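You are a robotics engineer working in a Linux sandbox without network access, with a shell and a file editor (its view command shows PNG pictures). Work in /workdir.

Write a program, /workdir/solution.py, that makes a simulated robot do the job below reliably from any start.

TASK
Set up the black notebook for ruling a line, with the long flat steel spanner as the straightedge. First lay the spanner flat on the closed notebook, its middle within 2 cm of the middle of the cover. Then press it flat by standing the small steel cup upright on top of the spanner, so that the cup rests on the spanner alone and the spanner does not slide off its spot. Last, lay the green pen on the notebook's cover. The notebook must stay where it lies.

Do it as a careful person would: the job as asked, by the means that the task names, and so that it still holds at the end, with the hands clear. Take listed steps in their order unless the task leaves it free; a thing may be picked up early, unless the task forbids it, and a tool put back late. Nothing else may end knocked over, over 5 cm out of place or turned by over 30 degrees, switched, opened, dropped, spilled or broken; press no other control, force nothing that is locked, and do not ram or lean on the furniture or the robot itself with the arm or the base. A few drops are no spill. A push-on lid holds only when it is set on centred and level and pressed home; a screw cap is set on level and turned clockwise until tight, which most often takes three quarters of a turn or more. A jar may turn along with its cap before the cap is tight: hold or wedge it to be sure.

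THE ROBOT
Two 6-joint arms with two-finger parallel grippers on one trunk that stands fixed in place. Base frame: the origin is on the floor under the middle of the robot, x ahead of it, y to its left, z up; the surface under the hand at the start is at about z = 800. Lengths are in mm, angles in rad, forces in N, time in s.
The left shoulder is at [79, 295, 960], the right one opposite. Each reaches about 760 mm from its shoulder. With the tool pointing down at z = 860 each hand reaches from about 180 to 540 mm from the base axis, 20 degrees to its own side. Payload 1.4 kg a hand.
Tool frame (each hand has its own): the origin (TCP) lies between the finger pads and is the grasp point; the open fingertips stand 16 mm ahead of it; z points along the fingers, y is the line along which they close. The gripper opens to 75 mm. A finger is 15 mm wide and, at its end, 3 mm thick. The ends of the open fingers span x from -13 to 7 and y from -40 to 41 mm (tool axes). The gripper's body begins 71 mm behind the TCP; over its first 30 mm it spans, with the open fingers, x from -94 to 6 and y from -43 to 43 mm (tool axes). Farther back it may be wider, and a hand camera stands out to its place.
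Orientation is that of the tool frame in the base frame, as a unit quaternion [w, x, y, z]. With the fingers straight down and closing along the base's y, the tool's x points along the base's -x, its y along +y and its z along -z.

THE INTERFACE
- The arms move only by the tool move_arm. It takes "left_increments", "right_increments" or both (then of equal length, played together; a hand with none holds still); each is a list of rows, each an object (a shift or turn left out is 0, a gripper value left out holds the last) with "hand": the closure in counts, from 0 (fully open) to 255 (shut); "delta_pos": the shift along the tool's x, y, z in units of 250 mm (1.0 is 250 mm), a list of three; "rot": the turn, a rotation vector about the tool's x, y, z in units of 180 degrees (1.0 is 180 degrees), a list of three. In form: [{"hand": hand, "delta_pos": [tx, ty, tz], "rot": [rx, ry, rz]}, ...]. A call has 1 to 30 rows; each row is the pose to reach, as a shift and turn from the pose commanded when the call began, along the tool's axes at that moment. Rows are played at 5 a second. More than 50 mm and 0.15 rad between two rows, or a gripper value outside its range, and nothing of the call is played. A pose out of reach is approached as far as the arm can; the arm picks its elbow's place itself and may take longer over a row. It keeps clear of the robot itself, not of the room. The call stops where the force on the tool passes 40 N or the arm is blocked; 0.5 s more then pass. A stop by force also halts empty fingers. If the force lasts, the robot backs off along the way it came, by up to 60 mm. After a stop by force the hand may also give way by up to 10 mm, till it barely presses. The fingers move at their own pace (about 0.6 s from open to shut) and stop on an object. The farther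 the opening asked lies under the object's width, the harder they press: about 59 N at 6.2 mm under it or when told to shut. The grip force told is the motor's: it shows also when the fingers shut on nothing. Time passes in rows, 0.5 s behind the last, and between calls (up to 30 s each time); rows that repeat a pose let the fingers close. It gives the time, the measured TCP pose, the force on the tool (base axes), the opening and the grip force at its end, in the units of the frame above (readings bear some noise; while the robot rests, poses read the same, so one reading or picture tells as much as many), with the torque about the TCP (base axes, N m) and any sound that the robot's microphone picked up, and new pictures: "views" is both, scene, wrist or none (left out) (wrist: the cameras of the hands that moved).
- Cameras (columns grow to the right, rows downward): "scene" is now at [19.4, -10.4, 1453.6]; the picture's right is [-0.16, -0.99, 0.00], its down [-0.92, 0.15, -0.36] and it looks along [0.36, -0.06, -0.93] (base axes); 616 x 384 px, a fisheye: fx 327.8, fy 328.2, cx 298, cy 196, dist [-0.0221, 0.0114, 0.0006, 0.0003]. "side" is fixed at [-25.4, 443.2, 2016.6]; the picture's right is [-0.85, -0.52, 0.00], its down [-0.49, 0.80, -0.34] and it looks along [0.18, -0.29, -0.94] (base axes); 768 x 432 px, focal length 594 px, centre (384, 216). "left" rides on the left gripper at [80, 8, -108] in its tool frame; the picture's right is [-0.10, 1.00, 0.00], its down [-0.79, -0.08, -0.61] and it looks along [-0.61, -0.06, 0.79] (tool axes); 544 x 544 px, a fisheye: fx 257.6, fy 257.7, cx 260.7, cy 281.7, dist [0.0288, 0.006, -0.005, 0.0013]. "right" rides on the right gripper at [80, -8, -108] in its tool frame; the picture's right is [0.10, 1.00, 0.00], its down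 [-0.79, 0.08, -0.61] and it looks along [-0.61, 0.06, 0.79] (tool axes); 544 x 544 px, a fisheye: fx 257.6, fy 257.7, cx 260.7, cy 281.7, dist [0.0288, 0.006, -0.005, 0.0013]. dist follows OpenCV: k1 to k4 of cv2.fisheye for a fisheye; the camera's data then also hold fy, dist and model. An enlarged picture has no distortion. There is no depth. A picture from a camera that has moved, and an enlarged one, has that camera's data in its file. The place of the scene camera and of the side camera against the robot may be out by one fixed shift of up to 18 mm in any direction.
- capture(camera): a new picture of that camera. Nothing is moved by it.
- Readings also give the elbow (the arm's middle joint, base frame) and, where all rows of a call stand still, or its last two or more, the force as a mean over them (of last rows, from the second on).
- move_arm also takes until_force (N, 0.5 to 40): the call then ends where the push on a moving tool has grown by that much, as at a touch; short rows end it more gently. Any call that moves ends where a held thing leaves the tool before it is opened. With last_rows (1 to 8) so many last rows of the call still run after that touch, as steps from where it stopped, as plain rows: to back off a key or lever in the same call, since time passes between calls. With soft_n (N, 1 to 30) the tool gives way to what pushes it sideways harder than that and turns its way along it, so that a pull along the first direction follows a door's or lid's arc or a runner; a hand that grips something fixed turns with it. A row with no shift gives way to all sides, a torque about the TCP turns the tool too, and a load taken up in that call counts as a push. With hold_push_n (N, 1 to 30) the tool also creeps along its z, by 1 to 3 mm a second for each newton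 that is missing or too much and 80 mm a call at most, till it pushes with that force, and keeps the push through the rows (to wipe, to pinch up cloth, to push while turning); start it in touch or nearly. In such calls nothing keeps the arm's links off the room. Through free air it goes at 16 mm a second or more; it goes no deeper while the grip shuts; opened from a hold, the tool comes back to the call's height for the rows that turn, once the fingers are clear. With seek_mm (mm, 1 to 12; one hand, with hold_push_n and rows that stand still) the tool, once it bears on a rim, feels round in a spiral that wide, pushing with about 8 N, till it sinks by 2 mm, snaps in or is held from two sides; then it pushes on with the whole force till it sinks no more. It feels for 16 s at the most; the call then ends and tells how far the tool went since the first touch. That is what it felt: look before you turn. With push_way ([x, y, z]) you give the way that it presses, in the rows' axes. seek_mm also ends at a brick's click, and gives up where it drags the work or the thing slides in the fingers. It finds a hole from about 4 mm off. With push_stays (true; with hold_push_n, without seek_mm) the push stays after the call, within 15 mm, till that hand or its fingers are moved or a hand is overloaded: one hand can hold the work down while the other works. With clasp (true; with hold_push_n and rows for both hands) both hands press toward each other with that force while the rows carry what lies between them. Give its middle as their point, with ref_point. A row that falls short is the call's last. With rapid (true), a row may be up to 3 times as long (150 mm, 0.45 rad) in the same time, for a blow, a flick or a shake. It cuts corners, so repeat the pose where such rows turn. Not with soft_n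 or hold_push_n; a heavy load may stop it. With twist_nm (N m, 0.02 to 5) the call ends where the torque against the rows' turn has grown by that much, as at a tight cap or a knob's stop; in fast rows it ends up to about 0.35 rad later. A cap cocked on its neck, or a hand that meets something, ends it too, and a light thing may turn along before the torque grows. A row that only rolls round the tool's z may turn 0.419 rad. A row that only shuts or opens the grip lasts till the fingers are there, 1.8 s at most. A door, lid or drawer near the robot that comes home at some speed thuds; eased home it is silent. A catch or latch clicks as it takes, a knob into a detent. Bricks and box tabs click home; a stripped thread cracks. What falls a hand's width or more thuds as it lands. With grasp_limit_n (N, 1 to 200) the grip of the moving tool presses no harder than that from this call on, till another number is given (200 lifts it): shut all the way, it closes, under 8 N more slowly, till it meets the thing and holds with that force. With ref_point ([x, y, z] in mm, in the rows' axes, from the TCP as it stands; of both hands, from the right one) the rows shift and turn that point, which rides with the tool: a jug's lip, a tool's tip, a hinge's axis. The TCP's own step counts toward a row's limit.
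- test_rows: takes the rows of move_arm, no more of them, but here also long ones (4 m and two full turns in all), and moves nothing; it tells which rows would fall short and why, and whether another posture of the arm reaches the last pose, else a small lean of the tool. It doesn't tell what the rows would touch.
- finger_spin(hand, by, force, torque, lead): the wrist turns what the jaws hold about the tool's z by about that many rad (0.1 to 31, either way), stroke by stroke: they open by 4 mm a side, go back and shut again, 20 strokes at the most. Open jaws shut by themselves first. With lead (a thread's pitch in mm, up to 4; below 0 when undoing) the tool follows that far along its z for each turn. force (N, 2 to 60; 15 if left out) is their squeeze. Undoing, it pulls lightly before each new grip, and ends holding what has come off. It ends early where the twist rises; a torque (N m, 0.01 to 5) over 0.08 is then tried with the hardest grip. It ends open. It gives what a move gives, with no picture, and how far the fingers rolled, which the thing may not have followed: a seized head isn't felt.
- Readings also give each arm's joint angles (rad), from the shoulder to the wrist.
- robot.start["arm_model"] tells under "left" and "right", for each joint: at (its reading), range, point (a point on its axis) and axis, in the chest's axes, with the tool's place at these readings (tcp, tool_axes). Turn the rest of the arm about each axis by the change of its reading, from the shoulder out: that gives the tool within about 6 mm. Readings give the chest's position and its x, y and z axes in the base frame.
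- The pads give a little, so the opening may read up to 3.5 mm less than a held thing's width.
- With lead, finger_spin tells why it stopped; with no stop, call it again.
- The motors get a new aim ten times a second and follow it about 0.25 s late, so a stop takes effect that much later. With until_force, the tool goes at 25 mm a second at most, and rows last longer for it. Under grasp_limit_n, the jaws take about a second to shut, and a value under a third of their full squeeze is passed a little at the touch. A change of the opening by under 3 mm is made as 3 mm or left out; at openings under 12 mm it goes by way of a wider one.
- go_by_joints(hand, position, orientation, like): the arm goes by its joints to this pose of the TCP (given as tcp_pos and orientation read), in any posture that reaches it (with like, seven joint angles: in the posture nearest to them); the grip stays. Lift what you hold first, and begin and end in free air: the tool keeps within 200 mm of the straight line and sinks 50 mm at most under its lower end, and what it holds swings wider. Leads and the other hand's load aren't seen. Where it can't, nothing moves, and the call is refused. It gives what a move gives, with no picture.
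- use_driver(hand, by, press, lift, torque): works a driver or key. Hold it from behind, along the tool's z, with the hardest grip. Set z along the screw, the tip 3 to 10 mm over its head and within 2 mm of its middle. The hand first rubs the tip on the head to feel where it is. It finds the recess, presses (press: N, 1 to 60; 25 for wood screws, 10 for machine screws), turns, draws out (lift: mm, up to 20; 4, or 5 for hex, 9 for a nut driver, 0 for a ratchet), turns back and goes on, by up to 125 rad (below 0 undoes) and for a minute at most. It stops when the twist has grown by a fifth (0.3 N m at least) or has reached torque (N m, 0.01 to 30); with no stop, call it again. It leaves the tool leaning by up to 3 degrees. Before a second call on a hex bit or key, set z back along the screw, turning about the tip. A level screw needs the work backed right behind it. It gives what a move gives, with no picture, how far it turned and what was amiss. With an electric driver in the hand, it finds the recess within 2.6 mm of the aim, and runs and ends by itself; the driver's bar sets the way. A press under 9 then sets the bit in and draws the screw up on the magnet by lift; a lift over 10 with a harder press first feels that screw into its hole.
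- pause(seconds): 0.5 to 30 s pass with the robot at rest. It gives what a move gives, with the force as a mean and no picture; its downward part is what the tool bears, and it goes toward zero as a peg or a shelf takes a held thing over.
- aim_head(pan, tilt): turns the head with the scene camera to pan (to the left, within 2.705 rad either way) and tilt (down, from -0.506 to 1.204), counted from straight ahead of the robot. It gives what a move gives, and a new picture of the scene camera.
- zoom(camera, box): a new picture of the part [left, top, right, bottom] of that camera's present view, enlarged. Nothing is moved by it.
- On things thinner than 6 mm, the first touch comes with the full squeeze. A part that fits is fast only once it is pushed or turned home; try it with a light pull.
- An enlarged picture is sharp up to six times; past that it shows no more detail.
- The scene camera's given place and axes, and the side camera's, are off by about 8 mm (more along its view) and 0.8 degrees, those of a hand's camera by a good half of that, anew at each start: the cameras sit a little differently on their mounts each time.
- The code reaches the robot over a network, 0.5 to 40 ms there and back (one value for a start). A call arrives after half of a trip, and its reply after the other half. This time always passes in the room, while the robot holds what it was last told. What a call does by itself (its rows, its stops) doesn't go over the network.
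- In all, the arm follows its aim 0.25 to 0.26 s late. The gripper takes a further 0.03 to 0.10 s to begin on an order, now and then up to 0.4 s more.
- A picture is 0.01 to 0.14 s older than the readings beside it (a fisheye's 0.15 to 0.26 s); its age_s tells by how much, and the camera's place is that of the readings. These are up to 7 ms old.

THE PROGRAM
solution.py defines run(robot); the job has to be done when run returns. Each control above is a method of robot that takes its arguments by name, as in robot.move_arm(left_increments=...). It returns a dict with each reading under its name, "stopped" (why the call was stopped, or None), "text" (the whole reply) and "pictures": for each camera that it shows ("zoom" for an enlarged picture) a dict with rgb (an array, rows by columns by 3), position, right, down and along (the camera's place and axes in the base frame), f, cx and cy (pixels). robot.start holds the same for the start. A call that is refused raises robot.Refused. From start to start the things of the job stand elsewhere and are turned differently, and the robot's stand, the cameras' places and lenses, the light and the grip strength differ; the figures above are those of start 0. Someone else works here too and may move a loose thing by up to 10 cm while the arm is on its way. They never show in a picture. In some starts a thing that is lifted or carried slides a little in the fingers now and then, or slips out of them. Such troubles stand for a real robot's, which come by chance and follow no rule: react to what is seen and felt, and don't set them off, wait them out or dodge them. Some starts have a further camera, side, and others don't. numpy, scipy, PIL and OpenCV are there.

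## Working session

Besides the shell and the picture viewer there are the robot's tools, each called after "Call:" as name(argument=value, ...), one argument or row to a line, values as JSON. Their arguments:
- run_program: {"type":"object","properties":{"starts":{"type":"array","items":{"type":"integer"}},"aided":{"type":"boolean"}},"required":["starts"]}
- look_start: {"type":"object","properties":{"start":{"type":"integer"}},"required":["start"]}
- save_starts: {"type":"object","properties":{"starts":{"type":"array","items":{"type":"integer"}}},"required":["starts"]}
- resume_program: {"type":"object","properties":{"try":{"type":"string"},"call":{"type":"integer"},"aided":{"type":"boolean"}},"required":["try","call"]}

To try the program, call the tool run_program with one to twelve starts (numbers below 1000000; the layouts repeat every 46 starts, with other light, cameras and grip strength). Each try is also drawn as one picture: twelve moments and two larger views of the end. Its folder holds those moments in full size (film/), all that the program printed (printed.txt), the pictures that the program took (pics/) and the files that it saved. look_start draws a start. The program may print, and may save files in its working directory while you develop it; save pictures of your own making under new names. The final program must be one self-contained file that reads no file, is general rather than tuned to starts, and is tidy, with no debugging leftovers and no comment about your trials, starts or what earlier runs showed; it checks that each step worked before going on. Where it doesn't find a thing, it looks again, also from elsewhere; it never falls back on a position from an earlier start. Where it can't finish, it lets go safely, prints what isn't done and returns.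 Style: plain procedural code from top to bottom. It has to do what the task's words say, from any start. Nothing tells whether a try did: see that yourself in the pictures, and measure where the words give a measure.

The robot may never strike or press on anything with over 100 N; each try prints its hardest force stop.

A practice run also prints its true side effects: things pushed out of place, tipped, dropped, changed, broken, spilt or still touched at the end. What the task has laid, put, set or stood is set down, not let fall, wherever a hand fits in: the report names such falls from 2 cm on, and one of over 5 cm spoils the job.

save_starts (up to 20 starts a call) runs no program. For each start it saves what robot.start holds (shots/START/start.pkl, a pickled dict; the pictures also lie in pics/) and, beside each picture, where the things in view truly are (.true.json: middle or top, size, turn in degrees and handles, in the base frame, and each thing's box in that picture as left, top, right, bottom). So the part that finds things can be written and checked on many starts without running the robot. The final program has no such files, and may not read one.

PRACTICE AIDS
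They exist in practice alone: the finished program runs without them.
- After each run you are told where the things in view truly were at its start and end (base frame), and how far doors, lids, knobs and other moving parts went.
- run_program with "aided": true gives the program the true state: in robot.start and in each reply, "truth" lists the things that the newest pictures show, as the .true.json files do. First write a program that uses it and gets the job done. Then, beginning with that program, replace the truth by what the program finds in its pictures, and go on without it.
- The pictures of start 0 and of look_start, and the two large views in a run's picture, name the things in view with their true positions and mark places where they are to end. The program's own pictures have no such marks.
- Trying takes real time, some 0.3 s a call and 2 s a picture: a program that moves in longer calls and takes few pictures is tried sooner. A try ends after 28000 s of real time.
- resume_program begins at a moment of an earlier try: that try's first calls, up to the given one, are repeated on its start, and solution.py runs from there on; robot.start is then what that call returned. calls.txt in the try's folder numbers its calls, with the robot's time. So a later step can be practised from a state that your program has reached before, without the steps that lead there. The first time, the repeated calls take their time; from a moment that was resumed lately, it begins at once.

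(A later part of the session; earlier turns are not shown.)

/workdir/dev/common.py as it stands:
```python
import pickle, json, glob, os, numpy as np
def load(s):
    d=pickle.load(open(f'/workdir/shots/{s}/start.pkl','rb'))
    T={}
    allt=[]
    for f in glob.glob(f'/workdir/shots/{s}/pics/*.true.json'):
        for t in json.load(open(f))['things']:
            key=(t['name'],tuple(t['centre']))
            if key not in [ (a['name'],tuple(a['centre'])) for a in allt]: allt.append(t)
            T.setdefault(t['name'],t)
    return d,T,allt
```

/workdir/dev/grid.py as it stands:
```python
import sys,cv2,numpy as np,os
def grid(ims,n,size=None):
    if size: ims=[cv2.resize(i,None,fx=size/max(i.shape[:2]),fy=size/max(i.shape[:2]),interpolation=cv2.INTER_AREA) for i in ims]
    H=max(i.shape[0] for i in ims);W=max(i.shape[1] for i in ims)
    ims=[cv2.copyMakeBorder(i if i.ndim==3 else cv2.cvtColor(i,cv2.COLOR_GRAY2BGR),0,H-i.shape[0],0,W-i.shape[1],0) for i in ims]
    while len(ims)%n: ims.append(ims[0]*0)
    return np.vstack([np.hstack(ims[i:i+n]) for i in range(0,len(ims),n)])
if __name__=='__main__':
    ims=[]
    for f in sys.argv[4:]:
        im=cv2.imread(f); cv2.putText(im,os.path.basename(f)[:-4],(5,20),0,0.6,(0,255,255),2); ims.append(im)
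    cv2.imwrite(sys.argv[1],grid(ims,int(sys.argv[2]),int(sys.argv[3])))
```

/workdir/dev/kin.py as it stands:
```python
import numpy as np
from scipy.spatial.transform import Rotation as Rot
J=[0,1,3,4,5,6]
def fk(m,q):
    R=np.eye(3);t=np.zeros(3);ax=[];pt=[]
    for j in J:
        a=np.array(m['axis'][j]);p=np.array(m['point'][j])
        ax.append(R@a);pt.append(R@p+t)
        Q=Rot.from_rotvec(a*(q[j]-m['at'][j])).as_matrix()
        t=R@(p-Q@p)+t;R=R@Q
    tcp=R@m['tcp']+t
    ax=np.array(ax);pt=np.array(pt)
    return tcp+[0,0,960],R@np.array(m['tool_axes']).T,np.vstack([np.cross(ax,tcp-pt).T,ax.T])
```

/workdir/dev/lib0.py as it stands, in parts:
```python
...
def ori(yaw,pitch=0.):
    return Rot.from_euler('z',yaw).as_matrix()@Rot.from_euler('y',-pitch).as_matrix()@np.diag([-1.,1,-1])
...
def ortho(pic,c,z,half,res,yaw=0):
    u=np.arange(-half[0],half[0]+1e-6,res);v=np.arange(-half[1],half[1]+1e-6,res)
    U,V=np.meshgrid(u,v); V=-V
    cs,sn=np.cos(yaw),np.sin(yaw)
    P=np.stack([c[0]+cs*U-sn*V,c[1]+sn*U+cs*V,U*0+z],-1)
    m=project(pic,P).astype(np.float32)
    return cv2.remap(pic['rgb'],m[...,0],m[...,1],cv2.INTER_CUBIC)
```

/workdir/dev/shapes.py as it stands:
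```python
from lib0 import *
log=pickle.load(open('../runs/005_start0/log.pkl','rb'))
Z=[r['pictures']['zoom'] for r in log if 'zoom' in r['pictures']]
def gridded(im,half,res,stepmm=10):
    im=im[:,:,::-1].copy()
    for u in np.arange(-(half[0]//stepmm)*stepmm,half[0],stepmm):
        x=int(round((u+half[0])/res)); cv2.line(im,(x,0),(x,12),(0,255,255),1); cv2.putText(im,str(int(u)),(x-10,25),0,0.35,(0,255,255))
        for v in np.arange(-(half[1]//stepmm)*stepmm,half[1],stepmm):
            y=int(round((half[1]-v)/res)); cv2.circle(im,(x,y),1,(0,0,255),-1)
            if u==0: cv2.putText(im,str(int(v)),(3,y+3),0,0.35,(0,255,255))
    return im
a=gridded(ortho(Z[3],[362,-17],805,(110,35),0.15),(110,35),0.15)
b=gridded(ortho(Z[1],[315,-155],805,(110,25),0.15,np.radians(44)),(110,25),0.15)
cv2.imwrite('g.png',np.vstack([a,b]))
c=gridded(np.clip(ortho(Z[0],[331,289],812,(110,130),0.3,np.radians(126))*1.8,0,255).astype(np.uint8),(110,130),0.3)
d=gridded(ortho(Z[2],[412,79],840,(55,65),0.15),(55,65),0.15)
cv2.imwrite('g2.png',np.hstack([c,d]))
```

View /workdir/dev/g.png

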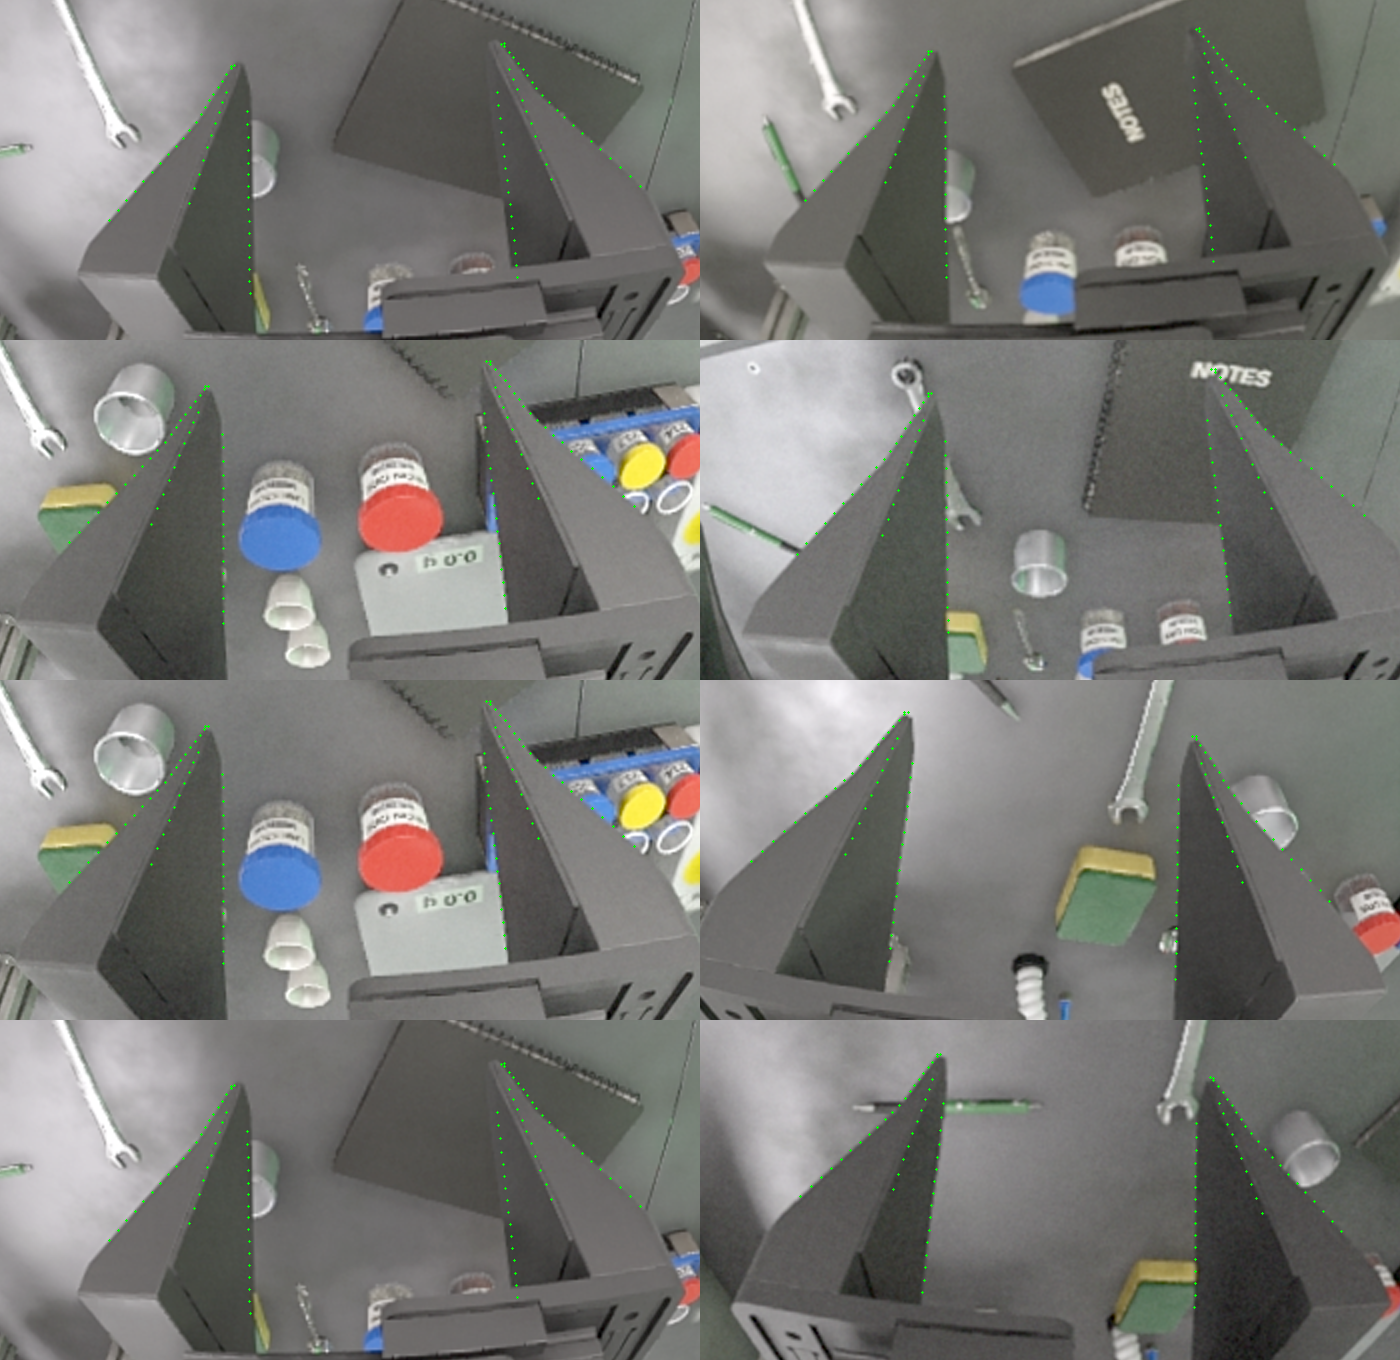

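```bash
cd /workdir/dev; cat > text.py <<'E'
from lib0 import *
exec(open('shapes.py').read().split("a=gridded")[0])
yaw=np.radians(126-0.55); c=np.array([331,289])+np.array([[np.cos(yaw),-np.sin(yaw)],[np.sin(yaw),np.cos(yaw)]])@[3.1,1.0]
k=1.02
R=np.array([[np.cos(yaw),-np.sin(yaw)],[np.sin(yaw),np.cos(yaw)]])
im=ortho(Z[0],c+R@[0,46*k],812,(36*k,10*k),0.05*k,yaw)
cv2.imwrite('g.png',gridded(im,(36,10),0.05,2))
E
python3 text.py; cat > reach.py <<'E'
from kin import *
from lib0 import ori
from common import load
import cv2
def ik(m,h,p,R):
    s=1 if h=='right' else -1
    az=np.arctan2(p[1]+300*s,p[0]-60); yaw=np.arctan2(-R[0,1],R[1,1]); rel=(yaw-az+np.pi)%(2*np.pi)-np.pi
    q=np.array([s*az,.4,0,1.6,.8,1.57,-s*rel])
    for i in range(25):
        pp,RR,Jm=fk(m,q)
        e=np.r_[p-pp,200*Rot.from_matrix(R@RR.T).as_rotvec()]
        if np.abs(e).max()<.5: break
        Jm=Jm*np.r_[1,1,1,200,200,200][:,None]
        d=np.linalg.solve(Jm.T@Jm+100*np.eye(6),Jm.T@e); q[J]+=d/max(1,np.abs(d).max()/.4)
    else: return -1
    rg=np.array(m['range']); mg=np.minimum(q-rg[:,0],rg[:,1]-q); mg[3]-=.35
    return mg[J].min()
def ok(m,h,c,z,yaw,pit):
    R=ori(yaw,pit)
    return min(ik(m,h,np.array([c[0],c[1],z+dz])-R@[1,0,14],R) for dz in (0,70))>.08
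for s in range(46):
    d,T,a=load(s); M=d['arm_model']
    b=T['log book']; by=np.radians(b['yaw']+90)
    out=[]
    def minp(h,c,z,yaws):
        for pit in (.2,.3,.4,.5,.6,.7):
            if any(ok(M[h],h,c,z,y,pit) for y in yaws): return pit
        return 9
    for h in ('left','right'):
        py=np.radians(T['pen']['yaw'])
        az=np.arctan2(T['steel sample cup']['centre'][1]-(300 if h=='left' else -300),T['steel sample cup']['centre'][0]-60)
        out.append('%s: book %s sp %s cup %s/%s pen %s'%(h,minp(h,b['centre'],815,(by,by+np.pi)),minp(h,T['spanner']['centre'],804,(0,)),minp(h,T['steel sample cup']['centre'],815,(az,)),minp(h,T['steel sample cup']['centre'],815,(0,)),minp(h,T['pen']['centre'],805,(py,py+np.pi))))
    print(s,' | '.join(out))
E
time python3 reach.py
```

```text
0 left: book 0.2 sp 0.2 cup 0.2/0.2 pen 0.6 | right: book 9 sp 0.2 cup 0.3/0.3 pen 0.2
1 left: book 0.2 sp 0.6 cup 0.3/0.4 pen 9 | right: book 0.5 sp 0.2 cup 0.2/0.2 pen 0.2
2 left: book 0.2 sp 0.6 cup 0.4/0.5 pen 9 | right: book 0.2 sp 0.2 cup 0.2/0.2 pen 0.2
3 left: book 0.2 sp 0.4 cup 0.3/0.4 pen 9 | right: book 0.7 sp 0.2 cup 0.2/0.2 pen 0.2
4 left: book 0.2 sp 0.2 cup 0.2/0.2 pen 9 | right: book 0.7 sp 0.2 cup 0.4/0.4 pen 0.2
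5 left: book 0.2 sp 0.2 cup 0.2/0.2 pen 0.5 | right: book 9 sp 0.2 cup 0.2/0.2 pen 0.2
6 left: book 0.2 sp 0.2 cup 0.2/0.2 pen 9 | right: book 0.5 sp 0.2 cup 0.2/0.2 pen 0.2
7 left: book 0.2 sp 0.4 cup 0.2/0.2 pen 9 | right: book 9 sp 0.2 cup 0.2/0.2 pen 0.2
8 left: book 0.2 sp 0.6 cup 0.4/0.4 pen 9 | right: book 9 sp 0.2 cup 0.2/0.2 pen 0.2
9 left: book 0.2 sp 0.3 cup 0.5/0.6 pen 9 | right: book 9 sp 0.2 cup 0.5/0.5 pen 0.2
10 left: book 0.2 sp 9 cup 0.3/0.3 pen 9 | right: book 0.6 sp 0.2 cup 0.2/0.2 pen 0.2
11 left: book 0.2 sp 0.2 cup 0.2/0.2 pen 0.3 | right: book 9 sp 0.2 cup 0.4/0.5 pen 0.2
12 left: book 0.2 sp 0.7 cup 0.6/9 pen 9 | right: book 0.7 sp 0.2 cup 0.3/0.3 pen 0.2
13 left: book 0.2 sp 0.2 cup 0.2/0.2 pen 0.6 | right: book 0.7 sp 0.2 cup 0.4/0.4 pen 0.2
14 left: book 0.2 sp 0.2 cup 0.2/0.2 pen 9 | right: book 9 sp 0.2 cup 0.2/0.2 pen 0.2
15 left: book 0.2 sp 0.3 cup 0.4/0.5 pen 9 | right: book 0.7 sp 0.2 cup 0.4/0.5 pen 0.2
16 left: book 0.2 sp 0.2 cup 0.2/0.2 pen 9 | right: book 0.4 sp 0.2 cup 0.2/0.2 pen 0.2
17 left: book 0.2 sp 0.2 cup 0.4/0.4 pen 9 | right: book 9 sp 0.2 cup 0.4/0.5 pen 0.2
18 left: book 0.2 sp 0.2 cup 0.5/0.6 pen 0.7 | right: book 9 sp 0.2 cup 0.2/0.2 pen 0.2
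19 left: book 0.2 sp 0.2 cup 0.3/0.3 pen 0.7 | right: book 9 sp 0.2 cup 0.5/0.5 pen 0.2
20 left: book 0.2 sp 0.2 cup 0.4/0.5 pen 9 | right: book 9 sp 0.2 cup 0.2/0.2 pen 0.2
21 left: book 0.2 sp 0.5 cup 0.3/0.3 pen 9 | right: book 9 sp 0.2 cup 0.5/0.6 pen 0.2
22 left: book 0.2 sp 0.4 cup 0.4/0.4 pen 0.5 | right: book 0.7 sp 0.2 cup 0.4/0.4 pen 0.2
23 left: book 0.2 sp 0.2 cup 0.4/0.5 pen 0.4 | right: book 9 sp 0.2 cup 0.4/0.4 pen 0.2
24 left: book 0.2 sp 0.2 cup 0.2/0.2 pen 9 | right: book 0.7 sp 0.2 cup 0.2/0.2 pen 0.2
25 left: book 0.2 sp 0.2 cup 0.2/0.2 pen 9 | right: book 9 sp 0.2 cup 0.2/0.2 pen 0.2
26 left: book 0.2 sp 0.2 cup 0.2/0.2 pen 9 | right: book 0.7 sp 0.2 cup 0.2/0.2 pen 0.2
27 left: book 0.2 sp 0.4 cup 0.3/0.3 pen 9 | right: book 9 sp 0.2 cup 0.2/0.2 pen 0.2
28 left: book 0.3 sp 9 cup 0.6/9 pen 9 | right: book 9 sp 0.2 cup 0.3/0.3 pen 0.2
29 left: book 0.2 sp 0.2 cup 0.3/0.4 pen 9 | right: book 9 sp 0.2 cup 0.3/0.3 pen 0.2
30 left: book 0.2 sp 0.2 cup 0.2/0.2 pen 9 | right: book 9 sp 0.2 cup 0.4/0.4 pen 0.2
31 left: book 0.2 sp 0.2 cup 0.2/0.2 pen 9 | right: book 0.6 sp 0.2 cup 0.2/0.2 pen 0.2
32 left: book 0.2 sp 0.5 cup 0.6/0.6 pen 0.7 | right: book 0.6 sp 0.2 cup 0.5/0.5 pen 0.2
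33 left: book 0.2 sp 0.4 cup 0.2/0.2 pen 9 | right: book 9 sp 0.2 cup 0.2/0.2 pen 0.2
34 left: book 0.2 sp 0.2 cup 0.2/0.2 pen 9 | right: book 9 sp 0.2 cup 0.2/0.2 pen 0.2
35 left: book 0.2 sp 0.2 cup 0.2/0.2 pen 9 | right: book 9 sp 0.2 cup 0.2/0.2 pen 0.2
36 left: book 0.2 sp 0.2 cup 0.2/0.2 pen 9 | right: book 0.4 sp 0.2 cup 0.2/0.2 pen 0.2
37 left: book 0.2 sp 0.4 cup 0.6/0.6 pen 9 | right: book 9 sp 0.2 cup 0.5/0.5 pen 0.2
38 left: book 0.2 sp 0.3 cup 0.5/0.5 pen 9 | right: book 0.7 sp 0.2 cup 0.5/0.6 pen 0.2
39 left: book 0.2 sp 0.7 cup 0.5/0.5 pen 9 | right: book 9 sp 0.2 cup 0.5/0.6 pen 0.2
40 left: book 0.2 sp 0.3 cup 0.2/0.2 pen 0.7 | right: book 0.5 sp 0.2 cup 0.2/0.2 pen 0.2
41 left: book 0.2 sp 0.2 cup 0.2/0.2 pen 0.6 | right: book 0.7 sp 0.2 cup 0.3/0.4 pen 0.2
42 left: book 0.2 sp 0.2 cup 0.2/0.2 pen 9 | right: book 0.5 sp 0.2 cup 0.2/0.2 pen 0.2
43 left: book 0.2 sp 0.6 cup 0.3/0.3 pen 9 | right: book 9 sp 0.2 cup 0.2/0.2 pen 0.2
44 left: book 0.2 sp 9 cup 0.6/0.7 pen 9 | right: book 9 sp 0.2 cup 0.5/0.6 pen 0.2
45 left: book 0.2 sp 0.2 cup 0.3/0.3 pen 0.3 | right: book 0.3 sp 0.2 cup 0.5/0.6 pen 0.2
real	0m10.992s
user	0m11.079s
sys	0m0.080s
```

View /workdir/dev/g.png

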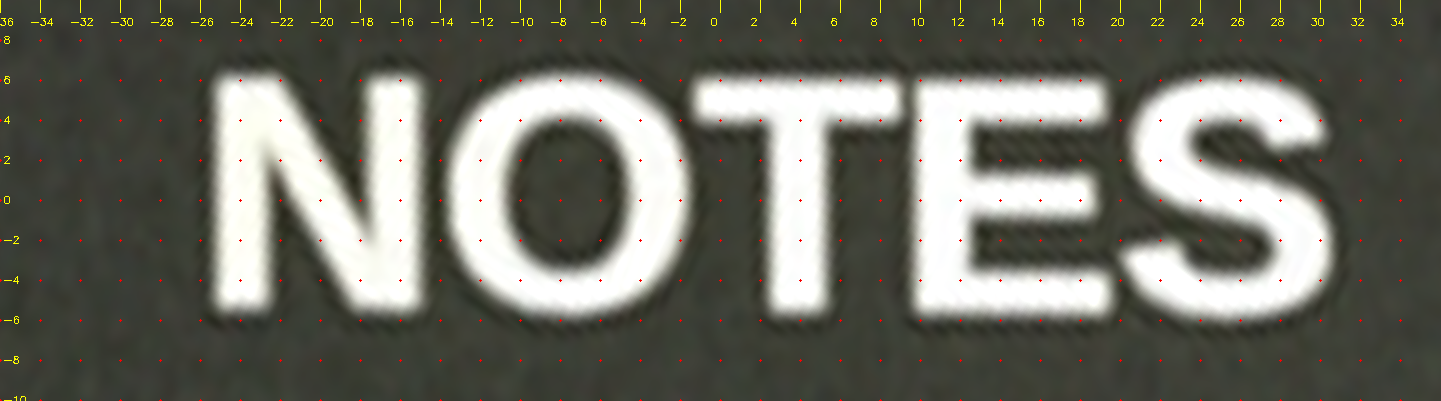

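```bash
cd /workdir; ls; ls dev runs; cat dev/lib0.py dev/kin.py dev/common.py
```

```text
dev
pics
runs
shots
solution.py
start0
dev:
__pycache__
common.py
e1.png
e10.png
e4.png
err.pkl
err.py
err2.py
fing.py
fing2.py
fitj.py
g.png
g2.png
grid.py
kin.py
lib0.py
list.py
m1.png
m2.png
m3.png
m4.png
mont.py
reach.py
shapes.py
text.py
vis1.py

runs:
004_start0
005_start0
006_start1
006_start10
006_start4
import numpy as np, cv2, pickle, os
from scipy.spatial.transform import Rotation as Rot
def pose(r,h):
    w,x,y,z=r[h+'_orientation']
    return np.array(r[h+'_tcp_pos'],float),Rot.from_quat([x,y,z,w]).as_matrix()
def ori(yaw,pitch=0.):
    return Rot.from_euler('z',yaw).as_matrix()@Rot.from_euler('y',-pitch).as_matrix()@np.diag([-1.,1,-1])
def rows(p0,R0,p1,R1,step=30,astep=0.12,hand=None,hold=1):
    d=R0.T@(p1-p0); rv=Rot.from_matrix(R0.T@R1).as_rotvec()
    n=int(max(1,np.ceil(np.linalg.norm(d)/step),np.ceil(np.linalg.norm(rv)/astep)))
    out=[]
    for i in list(range(1,n+1))+[n]*hold:
        row={'delta_pos':list(d*i/n/250),'rot':list(rv*i/n/np.pi)}
        if hand is not None: row['hand']=hand
        out.append(row)
    return out
def project(pic,P):
    P=np.asarray(P,float)
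    C=(P-pic['position'])@np.array([pic['right'],pic['down'],pic['along']]).T
    if pic.get('model')=='fisheye':
        r=np.hypot(C[...,0],C[...,1])+1e-9; t=np.arctan2(r,C[...,2]); k=pic['dist']; t2=t*t
        s=t*(1+t2*(k[0]+t2*(k[1]+t2*(k[2]+t2*k[3]))))/r
    else: s=1/np.maximum(C[...,2],1e-6)
    return np.stack([pic['cx']+pic['f']*C[...,0]*s,pic['cy']+pic.get('fy',pic['f'])*C[...,1]*s],-1)
def ortho(pic,c,z,half,res,yaw=0):
    u=np.arange(-half[0],half[0]+1e-6,res);v=np.arange(-half[1],half[1]+1e-6,res)
    U,V=np.meshgrid(u,v); V=-V
    cs,sn=np.cos(yaw),np.sin(yaw)
    P=np.stack([c[0]+cs*U-sn*V,c[1]+sn*U+cs*V,U*0+z],-1)
    m=project(pic,P).astype(np.float32)
    return cv2.remap(pic['rgb'],m[...,0],m[...,1],cv2.INTER_CUBIC)
import numpy as np
from scipy.spatial.transform import Rotation as Rot
J=[0,1,3,4,5,6]
def fk(m,q):
    R=np.eye(3);t=np.zeros(3);ax=[];pt=[]
    for j in J:
        a=np.array(m['axis'][j]);p=np.array(m['point'][j])
        ax.append(R@a);pt.append(R@p+t)
        Q=Rot.from_rotvec(a*(q[j]-m['at'][j])).as_matrix()
        t=R@(p-Q@p)+t;R=R@Q
    tcp=R@m['tcp']+t
    ax=np.array(ax);pt=np.array(pt)
    return tcp+[0,0,960],R@np.array(m['tool_axes']).T,np.vstack([np.cross(ax,tcp-pt).T,ax.T])
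import pickle, json, glob, os, numpy as np
def load(s):
    d=pickle.load(open(f'/workdir/shots/{s}/start.pkl','rb'))
    T={}
    allt=[]
    for f in glob.glob(f'/workdir/shots/{s}/pics/*.true.json'):
        for t in json.load(open(f))['things']:
            key=(t['name'],tuple(t['centre']))
            if key not in [ (a['name'],tuple(a['centre'])) for a in allt]: allt.append(t)
            T.setdefault(t['name'],t)
    return d,T,allt
```

```bash
cd /workdir; cat dev/vis1.py dev/fing2.py dev/reach.py; cat solution.py
```

```text
import numpy as np, cv2
from scipy.spatial.transform import Rotation as Rot
from lib0 import project
TABLE=800.
def rz(a):
    c,s=np.cos(a),np.sin(a); return np.array([[c,-s,0],[s,c,0],[0,0,1.]])
def line(a,b,n,sign=0):
    a,b=np.array(a,float),np.array(b,float)
    t=(np.arange(n)+.5)/n
    d=(b-a)/np.linalg.norm(b-a)
    return np.c_[a+t[:,None]*(b-a),np.tile(d,(n,1)),np.full(n,sign)]
def arc(c,r,a0,a1,n,sign=0):
    a=np.radians(a0+(a1-a0)*(np.arange(n)+.5)/n)
    return np.c_[c[0]+r*np.cos(a),c[1]+r*np.sin(a),np.full(n,c[2]),-np.sin(a),np.cos(a),0*a,np.full(n,sign)]
def spanner():
    xs=[-65,-55,-20,30,47,60];ws=[7.1,6.4,6.6,7.2,8.0,9.7];ns=[2,8,12,4,3]
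    o=[]
    for i,n in enumerate(ns):
        o.append(line([xs[i],-ws[i],4],[xs[i+1],-ws[i+1],4],n))
        o.append(line([xs[i+1],ws[i+1],4],[xs[i],ws[i],4],n))
    o+= [arc([-76.3,0,9],10.4,0,360,16),arc([-76.3,0,9],7.2,0,360,12),arc([72.7,1.3,5],14.5,50,135,7),arc([72.7,1.3,5],14.5,225,335,8),arc([72.7,1.3,6],15.5,145,215,4)]
    return np.vstack(o)
def book():
    c=[[-74,-105,11],[74,-105,11],[74,105,11],[-74,105,11]]
    o=[line(c[0],c[1],24,-1),line(c[1],c[2],32,-1),line(c[2],c[3],24,-1),line([-79,100,7],[-79,-100,7],16,-1)]
    return np.vstack(o)
def cup(eye):
    d=np.hypot(eye[0],eye[1]); az=np.arctan2(eye[1],eye[0]); h=np.arccos(min(22.5/d,1))
    o=[arc([0,0,39],24,0,360,36,1),arc([0,0,0.5],22.3,np.degrees(az-h),np.degrees(az+h),14,1)]
    a,b=az-h,az+h
    o+=[line([22.5*np.cos(a),22.5*np.sin(a),30],[22.5*np.cos(a),22.5*np.sin(a),2],6,1),line([22.5*np.cos(b),22.5*np.sin(b),2],[22.5*np.cos(b),22.5*np.sin(b),30],6,1)]
    return np.vstack(o)
def place(M,R,t):
    return np.c_[M[:,:3]@R.T+t,M[:,3:6]@R.T,M[:,6]]
def gray(pic):
    g=pic['rgb'].astype(np.float32).mean(2)
    return np.log(g+25)
def offsets(img,pic,M,reach,mask=None):
    uv=project(pic,M[:,:3]); t=project(pic,M[:,:3]+M[:,3:6]*.5)-uv
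    t/=np.linalg.norm(t,axis=1)[:,None]+1e-9
    n=np.c_[t[:,1],-t[:,0]]
    s=np.arange(-reach-1,reach+1.01,.5)
    prof=0
    for k in (-2,-1,0,1,2):
        q=(uv[:,None]+s[None,:,None]*n[:,None]+k*t[:,None]).astype(np.float32)
        prof=prof+cv2.remap(img,q[...,0],q[...,1],cv2.INTER_LINEAR,borderValue=float('nan'))/5
    g=(prof[:,4:]-prof[:,:-4]); s=s[2:-2]
    g=np.where(M[:,6:7]==0,abs(g),g*M[:,6:7])
    seen=np.isfinite(g).all(1)
    g=np.nan_to_num(g)
    w=np.maximum(g,0); w=w/(w+.25)
    pk=(g>=np.roll(g,1,1))&(g>=np.roll(g,-1,1))
    k=np.argmax(w*pk*np.exp(-.5*(s/reach)**2),1)
    i=np.arange(len(M))
    return uv,n,s[k],g[i,k]*seen,seen
def polish(img,pic,fn,x0,sig,reaches=(12,9,6,4,3,2,2),mean=None):
    x=np.array(x0,float); sig=np.array(sig,float); mean=x.copy() if mean is None else mean
    for reach in reaches:
        uv,n,d,g,seen=offsets(img,pic,fn(x),reach)
        target=uv+n*d[:,None]; w0=np.clip(g/.1,0,1)
        for it in range(3):
            uv=project(pic,fn(x)[:,:3])
            r=((target-uv)*n).sum(1)
            J=np.array([((project(pic,fn(x+e*1e-3)[:,:3])-uv)*n).sum(1)*1e3 for e in np.diag(sig)]).T
            sc=reach/3
            w=w0/(1+(r/sc/(2 if it==0 else 1))**2)/max(sc,1)**2/4
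            H=J.T@(J*w[:,None])+np.eye(len(x))
            x=x+sig*np.linalg.solve(H,J.T@(w*r)-(x-mean)/sig)
    uv,n,d,g,seen=offsets(img,pic,fn(x),2)
    ok=(abs(d)<1.6)&(g>.04)
    return x,ok,seen,np.sqrt(np.diag(np.linalg.inv(H)))*sig
def prep(pic):
    img=cv2.GaussianBlur(gray(pic),(0,0),.7)
    if pic.get('model')=='fisheye' and img.shape[0]==img.shape[1]:
        v,u=np.indices(img.shape)
        img[np.hypot(u-pic['cx'],v-pic['cy'])>285]=np.nan
        img[v>375]=np.nan
    return img
def draw(pic,M,ok=None,im=None,k=1):
    if im is None: im=cv2.resize(pic['rgb'][:,:,::-1],None,fx=k,fy=k,interpolation=cv2.INTER_CUBIC)
    uv=(project(pic,M[:,:3])+.5)*k-.5
    for i,p in enumerate(uv):
        if np.abs(p).max()<5000: cv2.circle(im,(int(round(p[0])),int(round(p[1]))),1,(0,255,0) if ok is None or ok[i] else (0,0,255),-1)
    return im
from vis1 import *
from fing import toolpic
from common import load
from grid import grid
from scipy.optimize import least_squares
np.set_printoptions(suppress=True,linewidth=200,precision=2)
Z=[16,4,-8,-20,-32,-44]
def fingers(m,w=75):
    th=m[:6];fx=m[6:11];x0,y0,zt=6.5,m[11],16
    o=[]
    for s in (1,-1):
        y=w/2+y0
        z=[zt]+Z[1:]
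        for i in range(5):
            o.append(line([x0,s*(y+th[i]),z[i]],[x0,s*(y+th[i+1]),z[i+1]],4,0)) 
        for i in range(4):
            o.append(line([fx[i],s*y,z[i]],[fx[i+1],s*y,z[i+1]],4,-s))
        o.append(line([x0,s*y,5],[x0,s*y,-40],10))
        o.append(line([x0,s*y,zt],[x0,s*(y+2),zt],2,s))
    return np.vstack(o)
def mounted(M,x,pic):
    Q=Rot.from_rotvec(x[3:]).as_matrix().T; c=pic['position']
    return place(M,Q,c-Q@(c+x[:3]))
m=np.array([2.,3,5,8.5,12.5,16,-5,-15,-26,-38,-50,1.5])
pics=[]
for s in range(60):
    d,T,a=load(s)
    for h in ('left','right'):
        pic=toolpic(d,h,d['pictures'][h]); img=cv2.GaussianBlur(gray(pic),(0,0),.7); pics.append((s,h,pic,img))
sig=np.array([3,3,3,.006,.006,.006])
X=np.zeros((len(pics),6)); rng=np.random.default_rng(0)
for it in range(4):
    obs=[];sc=[]
    for i,(s,h,pic,img) in enumerate(pics):
        fn=lambda x: mounted(fingers_m,x,pic)
        fingers_m=fingers(m)
        res=[polish(img,pic,fn,x0,sig,(10,6,4,3,2),mean=np.zeros(6)) for x0 in ([X[i]]+[rng.normal(size=6)*sig for _ in range(8)])]
        x,ok,seen,sd=max(res,key=lambda a:a[1].sum()); X[i]=x; sc.append(ok.mean())
        uv,n,d,g,seen=offsets(img,pic,fn(x),4)
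        obs.append((uv+n*d[:,None],n,np.clip(g/.15,0,1)))
    mean=np.array([np.median(X[k::2],0) for k in (0,1)])
    print('mean',mean,'sd',X.std(0),'score',np.mean(sc),np.min(sc))
    mm=mean.mean(0)*0
    def res(m):
        M=fingers(m)
        return np.concatenate([((t-project(p[2],mounted(M,x-mm,p[2])[:,:3]))*n).sum(1)*w for (t,n,w),p,x in zip(obs,pics,X)])
    m=least_squares(res,m,loss='cauchy',f_scale=1,max_nfev=8).x; X-=mm
    print(m)
ims=[]
for i in list(np.argsort(sc)[:4])+[0,1,2,3]:
    s,h,pic,img=pics[i]; q=dict(pic); q['rgb']=(255*(pic['rgb']/255.)**.55).astype(np.uint8)
    ims.append(draw(q,mounted(fingers(m),X[i],pic),k=2)[460:800,160:860])
cv2.imwrite('g.png',grid(ims,2))

for k in (0,1): print(np.median([np.where(o[2]>.5,((o[0]-project(p[2],mounted(fingers(m),x,p[2])[:,:3]))*o[1]).sum(1),0) for o,p,x in list(zip(obs,pics,X))[k::2]],0).reshape(2,-1).round(1))
from kin import *
from lib0 import ori
from common import load
import cv2
def ik(m,h,p,R):
    s=1 if h=='right' else -1
    az=np.arctan2(p[1]+300*s,p[0]-60); yaw=np.arctan2(-R[0,1],R[1,1]); rel=(yaw-az+np.pi)%(2*np.pi)-np.pi
    q=np.array([s*az,.4,0,1.6,.8,1.57,-s*rel])
    for i in range(25):
        pp,RR,Jm=fk(m,q)
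        e=np.r_[p-pp,200*Rot.from_matrix(R@RR.T).as_rotvec()]
        if np.abs(e).max()<.5: break
        Jm=Jm*np.r_[1,1,1,200,200,200][:,None]
        d=np.linalg.solve(Jm.T@Jm+100*np.eye(6),Jm.T@e); q[J]+=d/max(1,np.abs(d).max()/.4)
    else: return -1
    rg=np.array(m['range']); mg=np.minimum(q-rg[:,0],rg[:,1]-q); mg[3]-=.35
    return mg[J].min()
def ok(m,h,c,z,yaw,pit):
    R=ori(yaw,pit)
    return min(ik(m,h,np.array([c[0],c[1],z+dz])-R@[1,0,14],R) for dz in (0,70))>.08
for s in range(46):
    d,T,a=load(s); M=d['arm_model']
    b=T['log book']; by=np.radians(b['yaw']+90)
    out=[]
    def minp(h,c,z,yaws):
        for pit in (.2,.3,.4,.5,.6,.7):
            if any(ok(M[h],h,c,z,y,pit) for y in yaws): return pit
        return 9
    for h in ('left','right'):
        py=np.radians(T['pen']['yaw'])
        az=np.arctan2(T['steel sample cup']['centre'][1]-(300 if h=='left' else -300),T['steel sample cup']['centre'][0]-60)
        out.append('%s: book %s sp %s cup %s/%s pen %s'%(h,minp(h,b['centre'],815,(by,by+np.pi)),minp(h,T['spanner']['centre'],804,(0,)),minp(h,T['steel sample cup']['centre'],815,(az,)),minp(h,T['steel sample cup']['centre'],815,(0,)),minp(h,T['pen']['centre'],805,(py,py+np.pi))))
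    print(s,' | '.join(out))
import sys,os
sys.path.insert(0,'/workdir/dev')
from lib0 import *
def run(robot):
    log=[]
    r=robot.start
    log.append(r)
    T={t['name']:t for t in r['truth']}
    cmd={h:pose(r,h) for h in ('left','right')}
    def go(h,p,R,step=35,**k):
        p=np.array(p,float)
        rs=rows(*cmd[h],p,R,step=step,hand=k.pop('hand',None),hold=k.pop('hold',1))
        r=robot.move_arm(**{h+'_increments':rs},**k)
        cmd[h]=(p,R)
        pm,Rm=pose(r,h)
        print(h,p,np.round(pm-p,1),np.round(np.degrees(Rot.from_matrix(Rm@R.T).as_rotvec()),1),r['stopped'],r['time'])
        log.append(r)
        return r
    go('left',[250,480,1000],ori(0.3))
    r=go('right',[250,-480,1000],ori(-0.3))
    r=robot.aim_head(pan=0,tilt=1.05);log.append(r)
    for box in ([110,110,310,310],[270,110,470,310]):
        r=robot.zoom(camera='scene',box=box);log.append(r)
    c={n:np.array(T[n]['centre']) for n in ('log book','pen','steel sample cup','spanner')}
    b=c['log book'];cu=c['steel sample cup'];s=c['spanner'];p=c['pen']
    az=lambda p,y0: np.arctan2(p[1]-y0,p[0]-60)
    up=lambda p,z,dx=0: [p[0]+dx,p[1],z]
    for pp,yaw,pit in [(up(b,950,20),0,0.1),(up(b,920),az(b,300)+1.0,0.3),(up(b,920),az(b,300)-1.0,0.3),(up(b,880),az(b,300),0.3),(up(cu,910,-20),az(cu,300),0.4),(up(cu,880,-20),az(cu,300),0.4),([350,-30,900],0,0.3),([350,-30,900],-1.0,0.3)]:
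        r=go('left',pp,ori(yaw,pit),views='wrist')
    go('left',[250,480,1000],ori(0.3))
    for pp,yaw,pit in [(up(p,930),0,0.3),(up(p,870),1.0,0.3),(up(s,930),0,0.3),(up(s,875),0,0.3),(up(cu,910,-20),az(cu,-300),0.4),([350,30,930],1.0,0.2)]:
        r=go('right',pp,ori(yaw,pit),views='wrist')
    pickle.dump(log,open('log.pkl','wb'))
```

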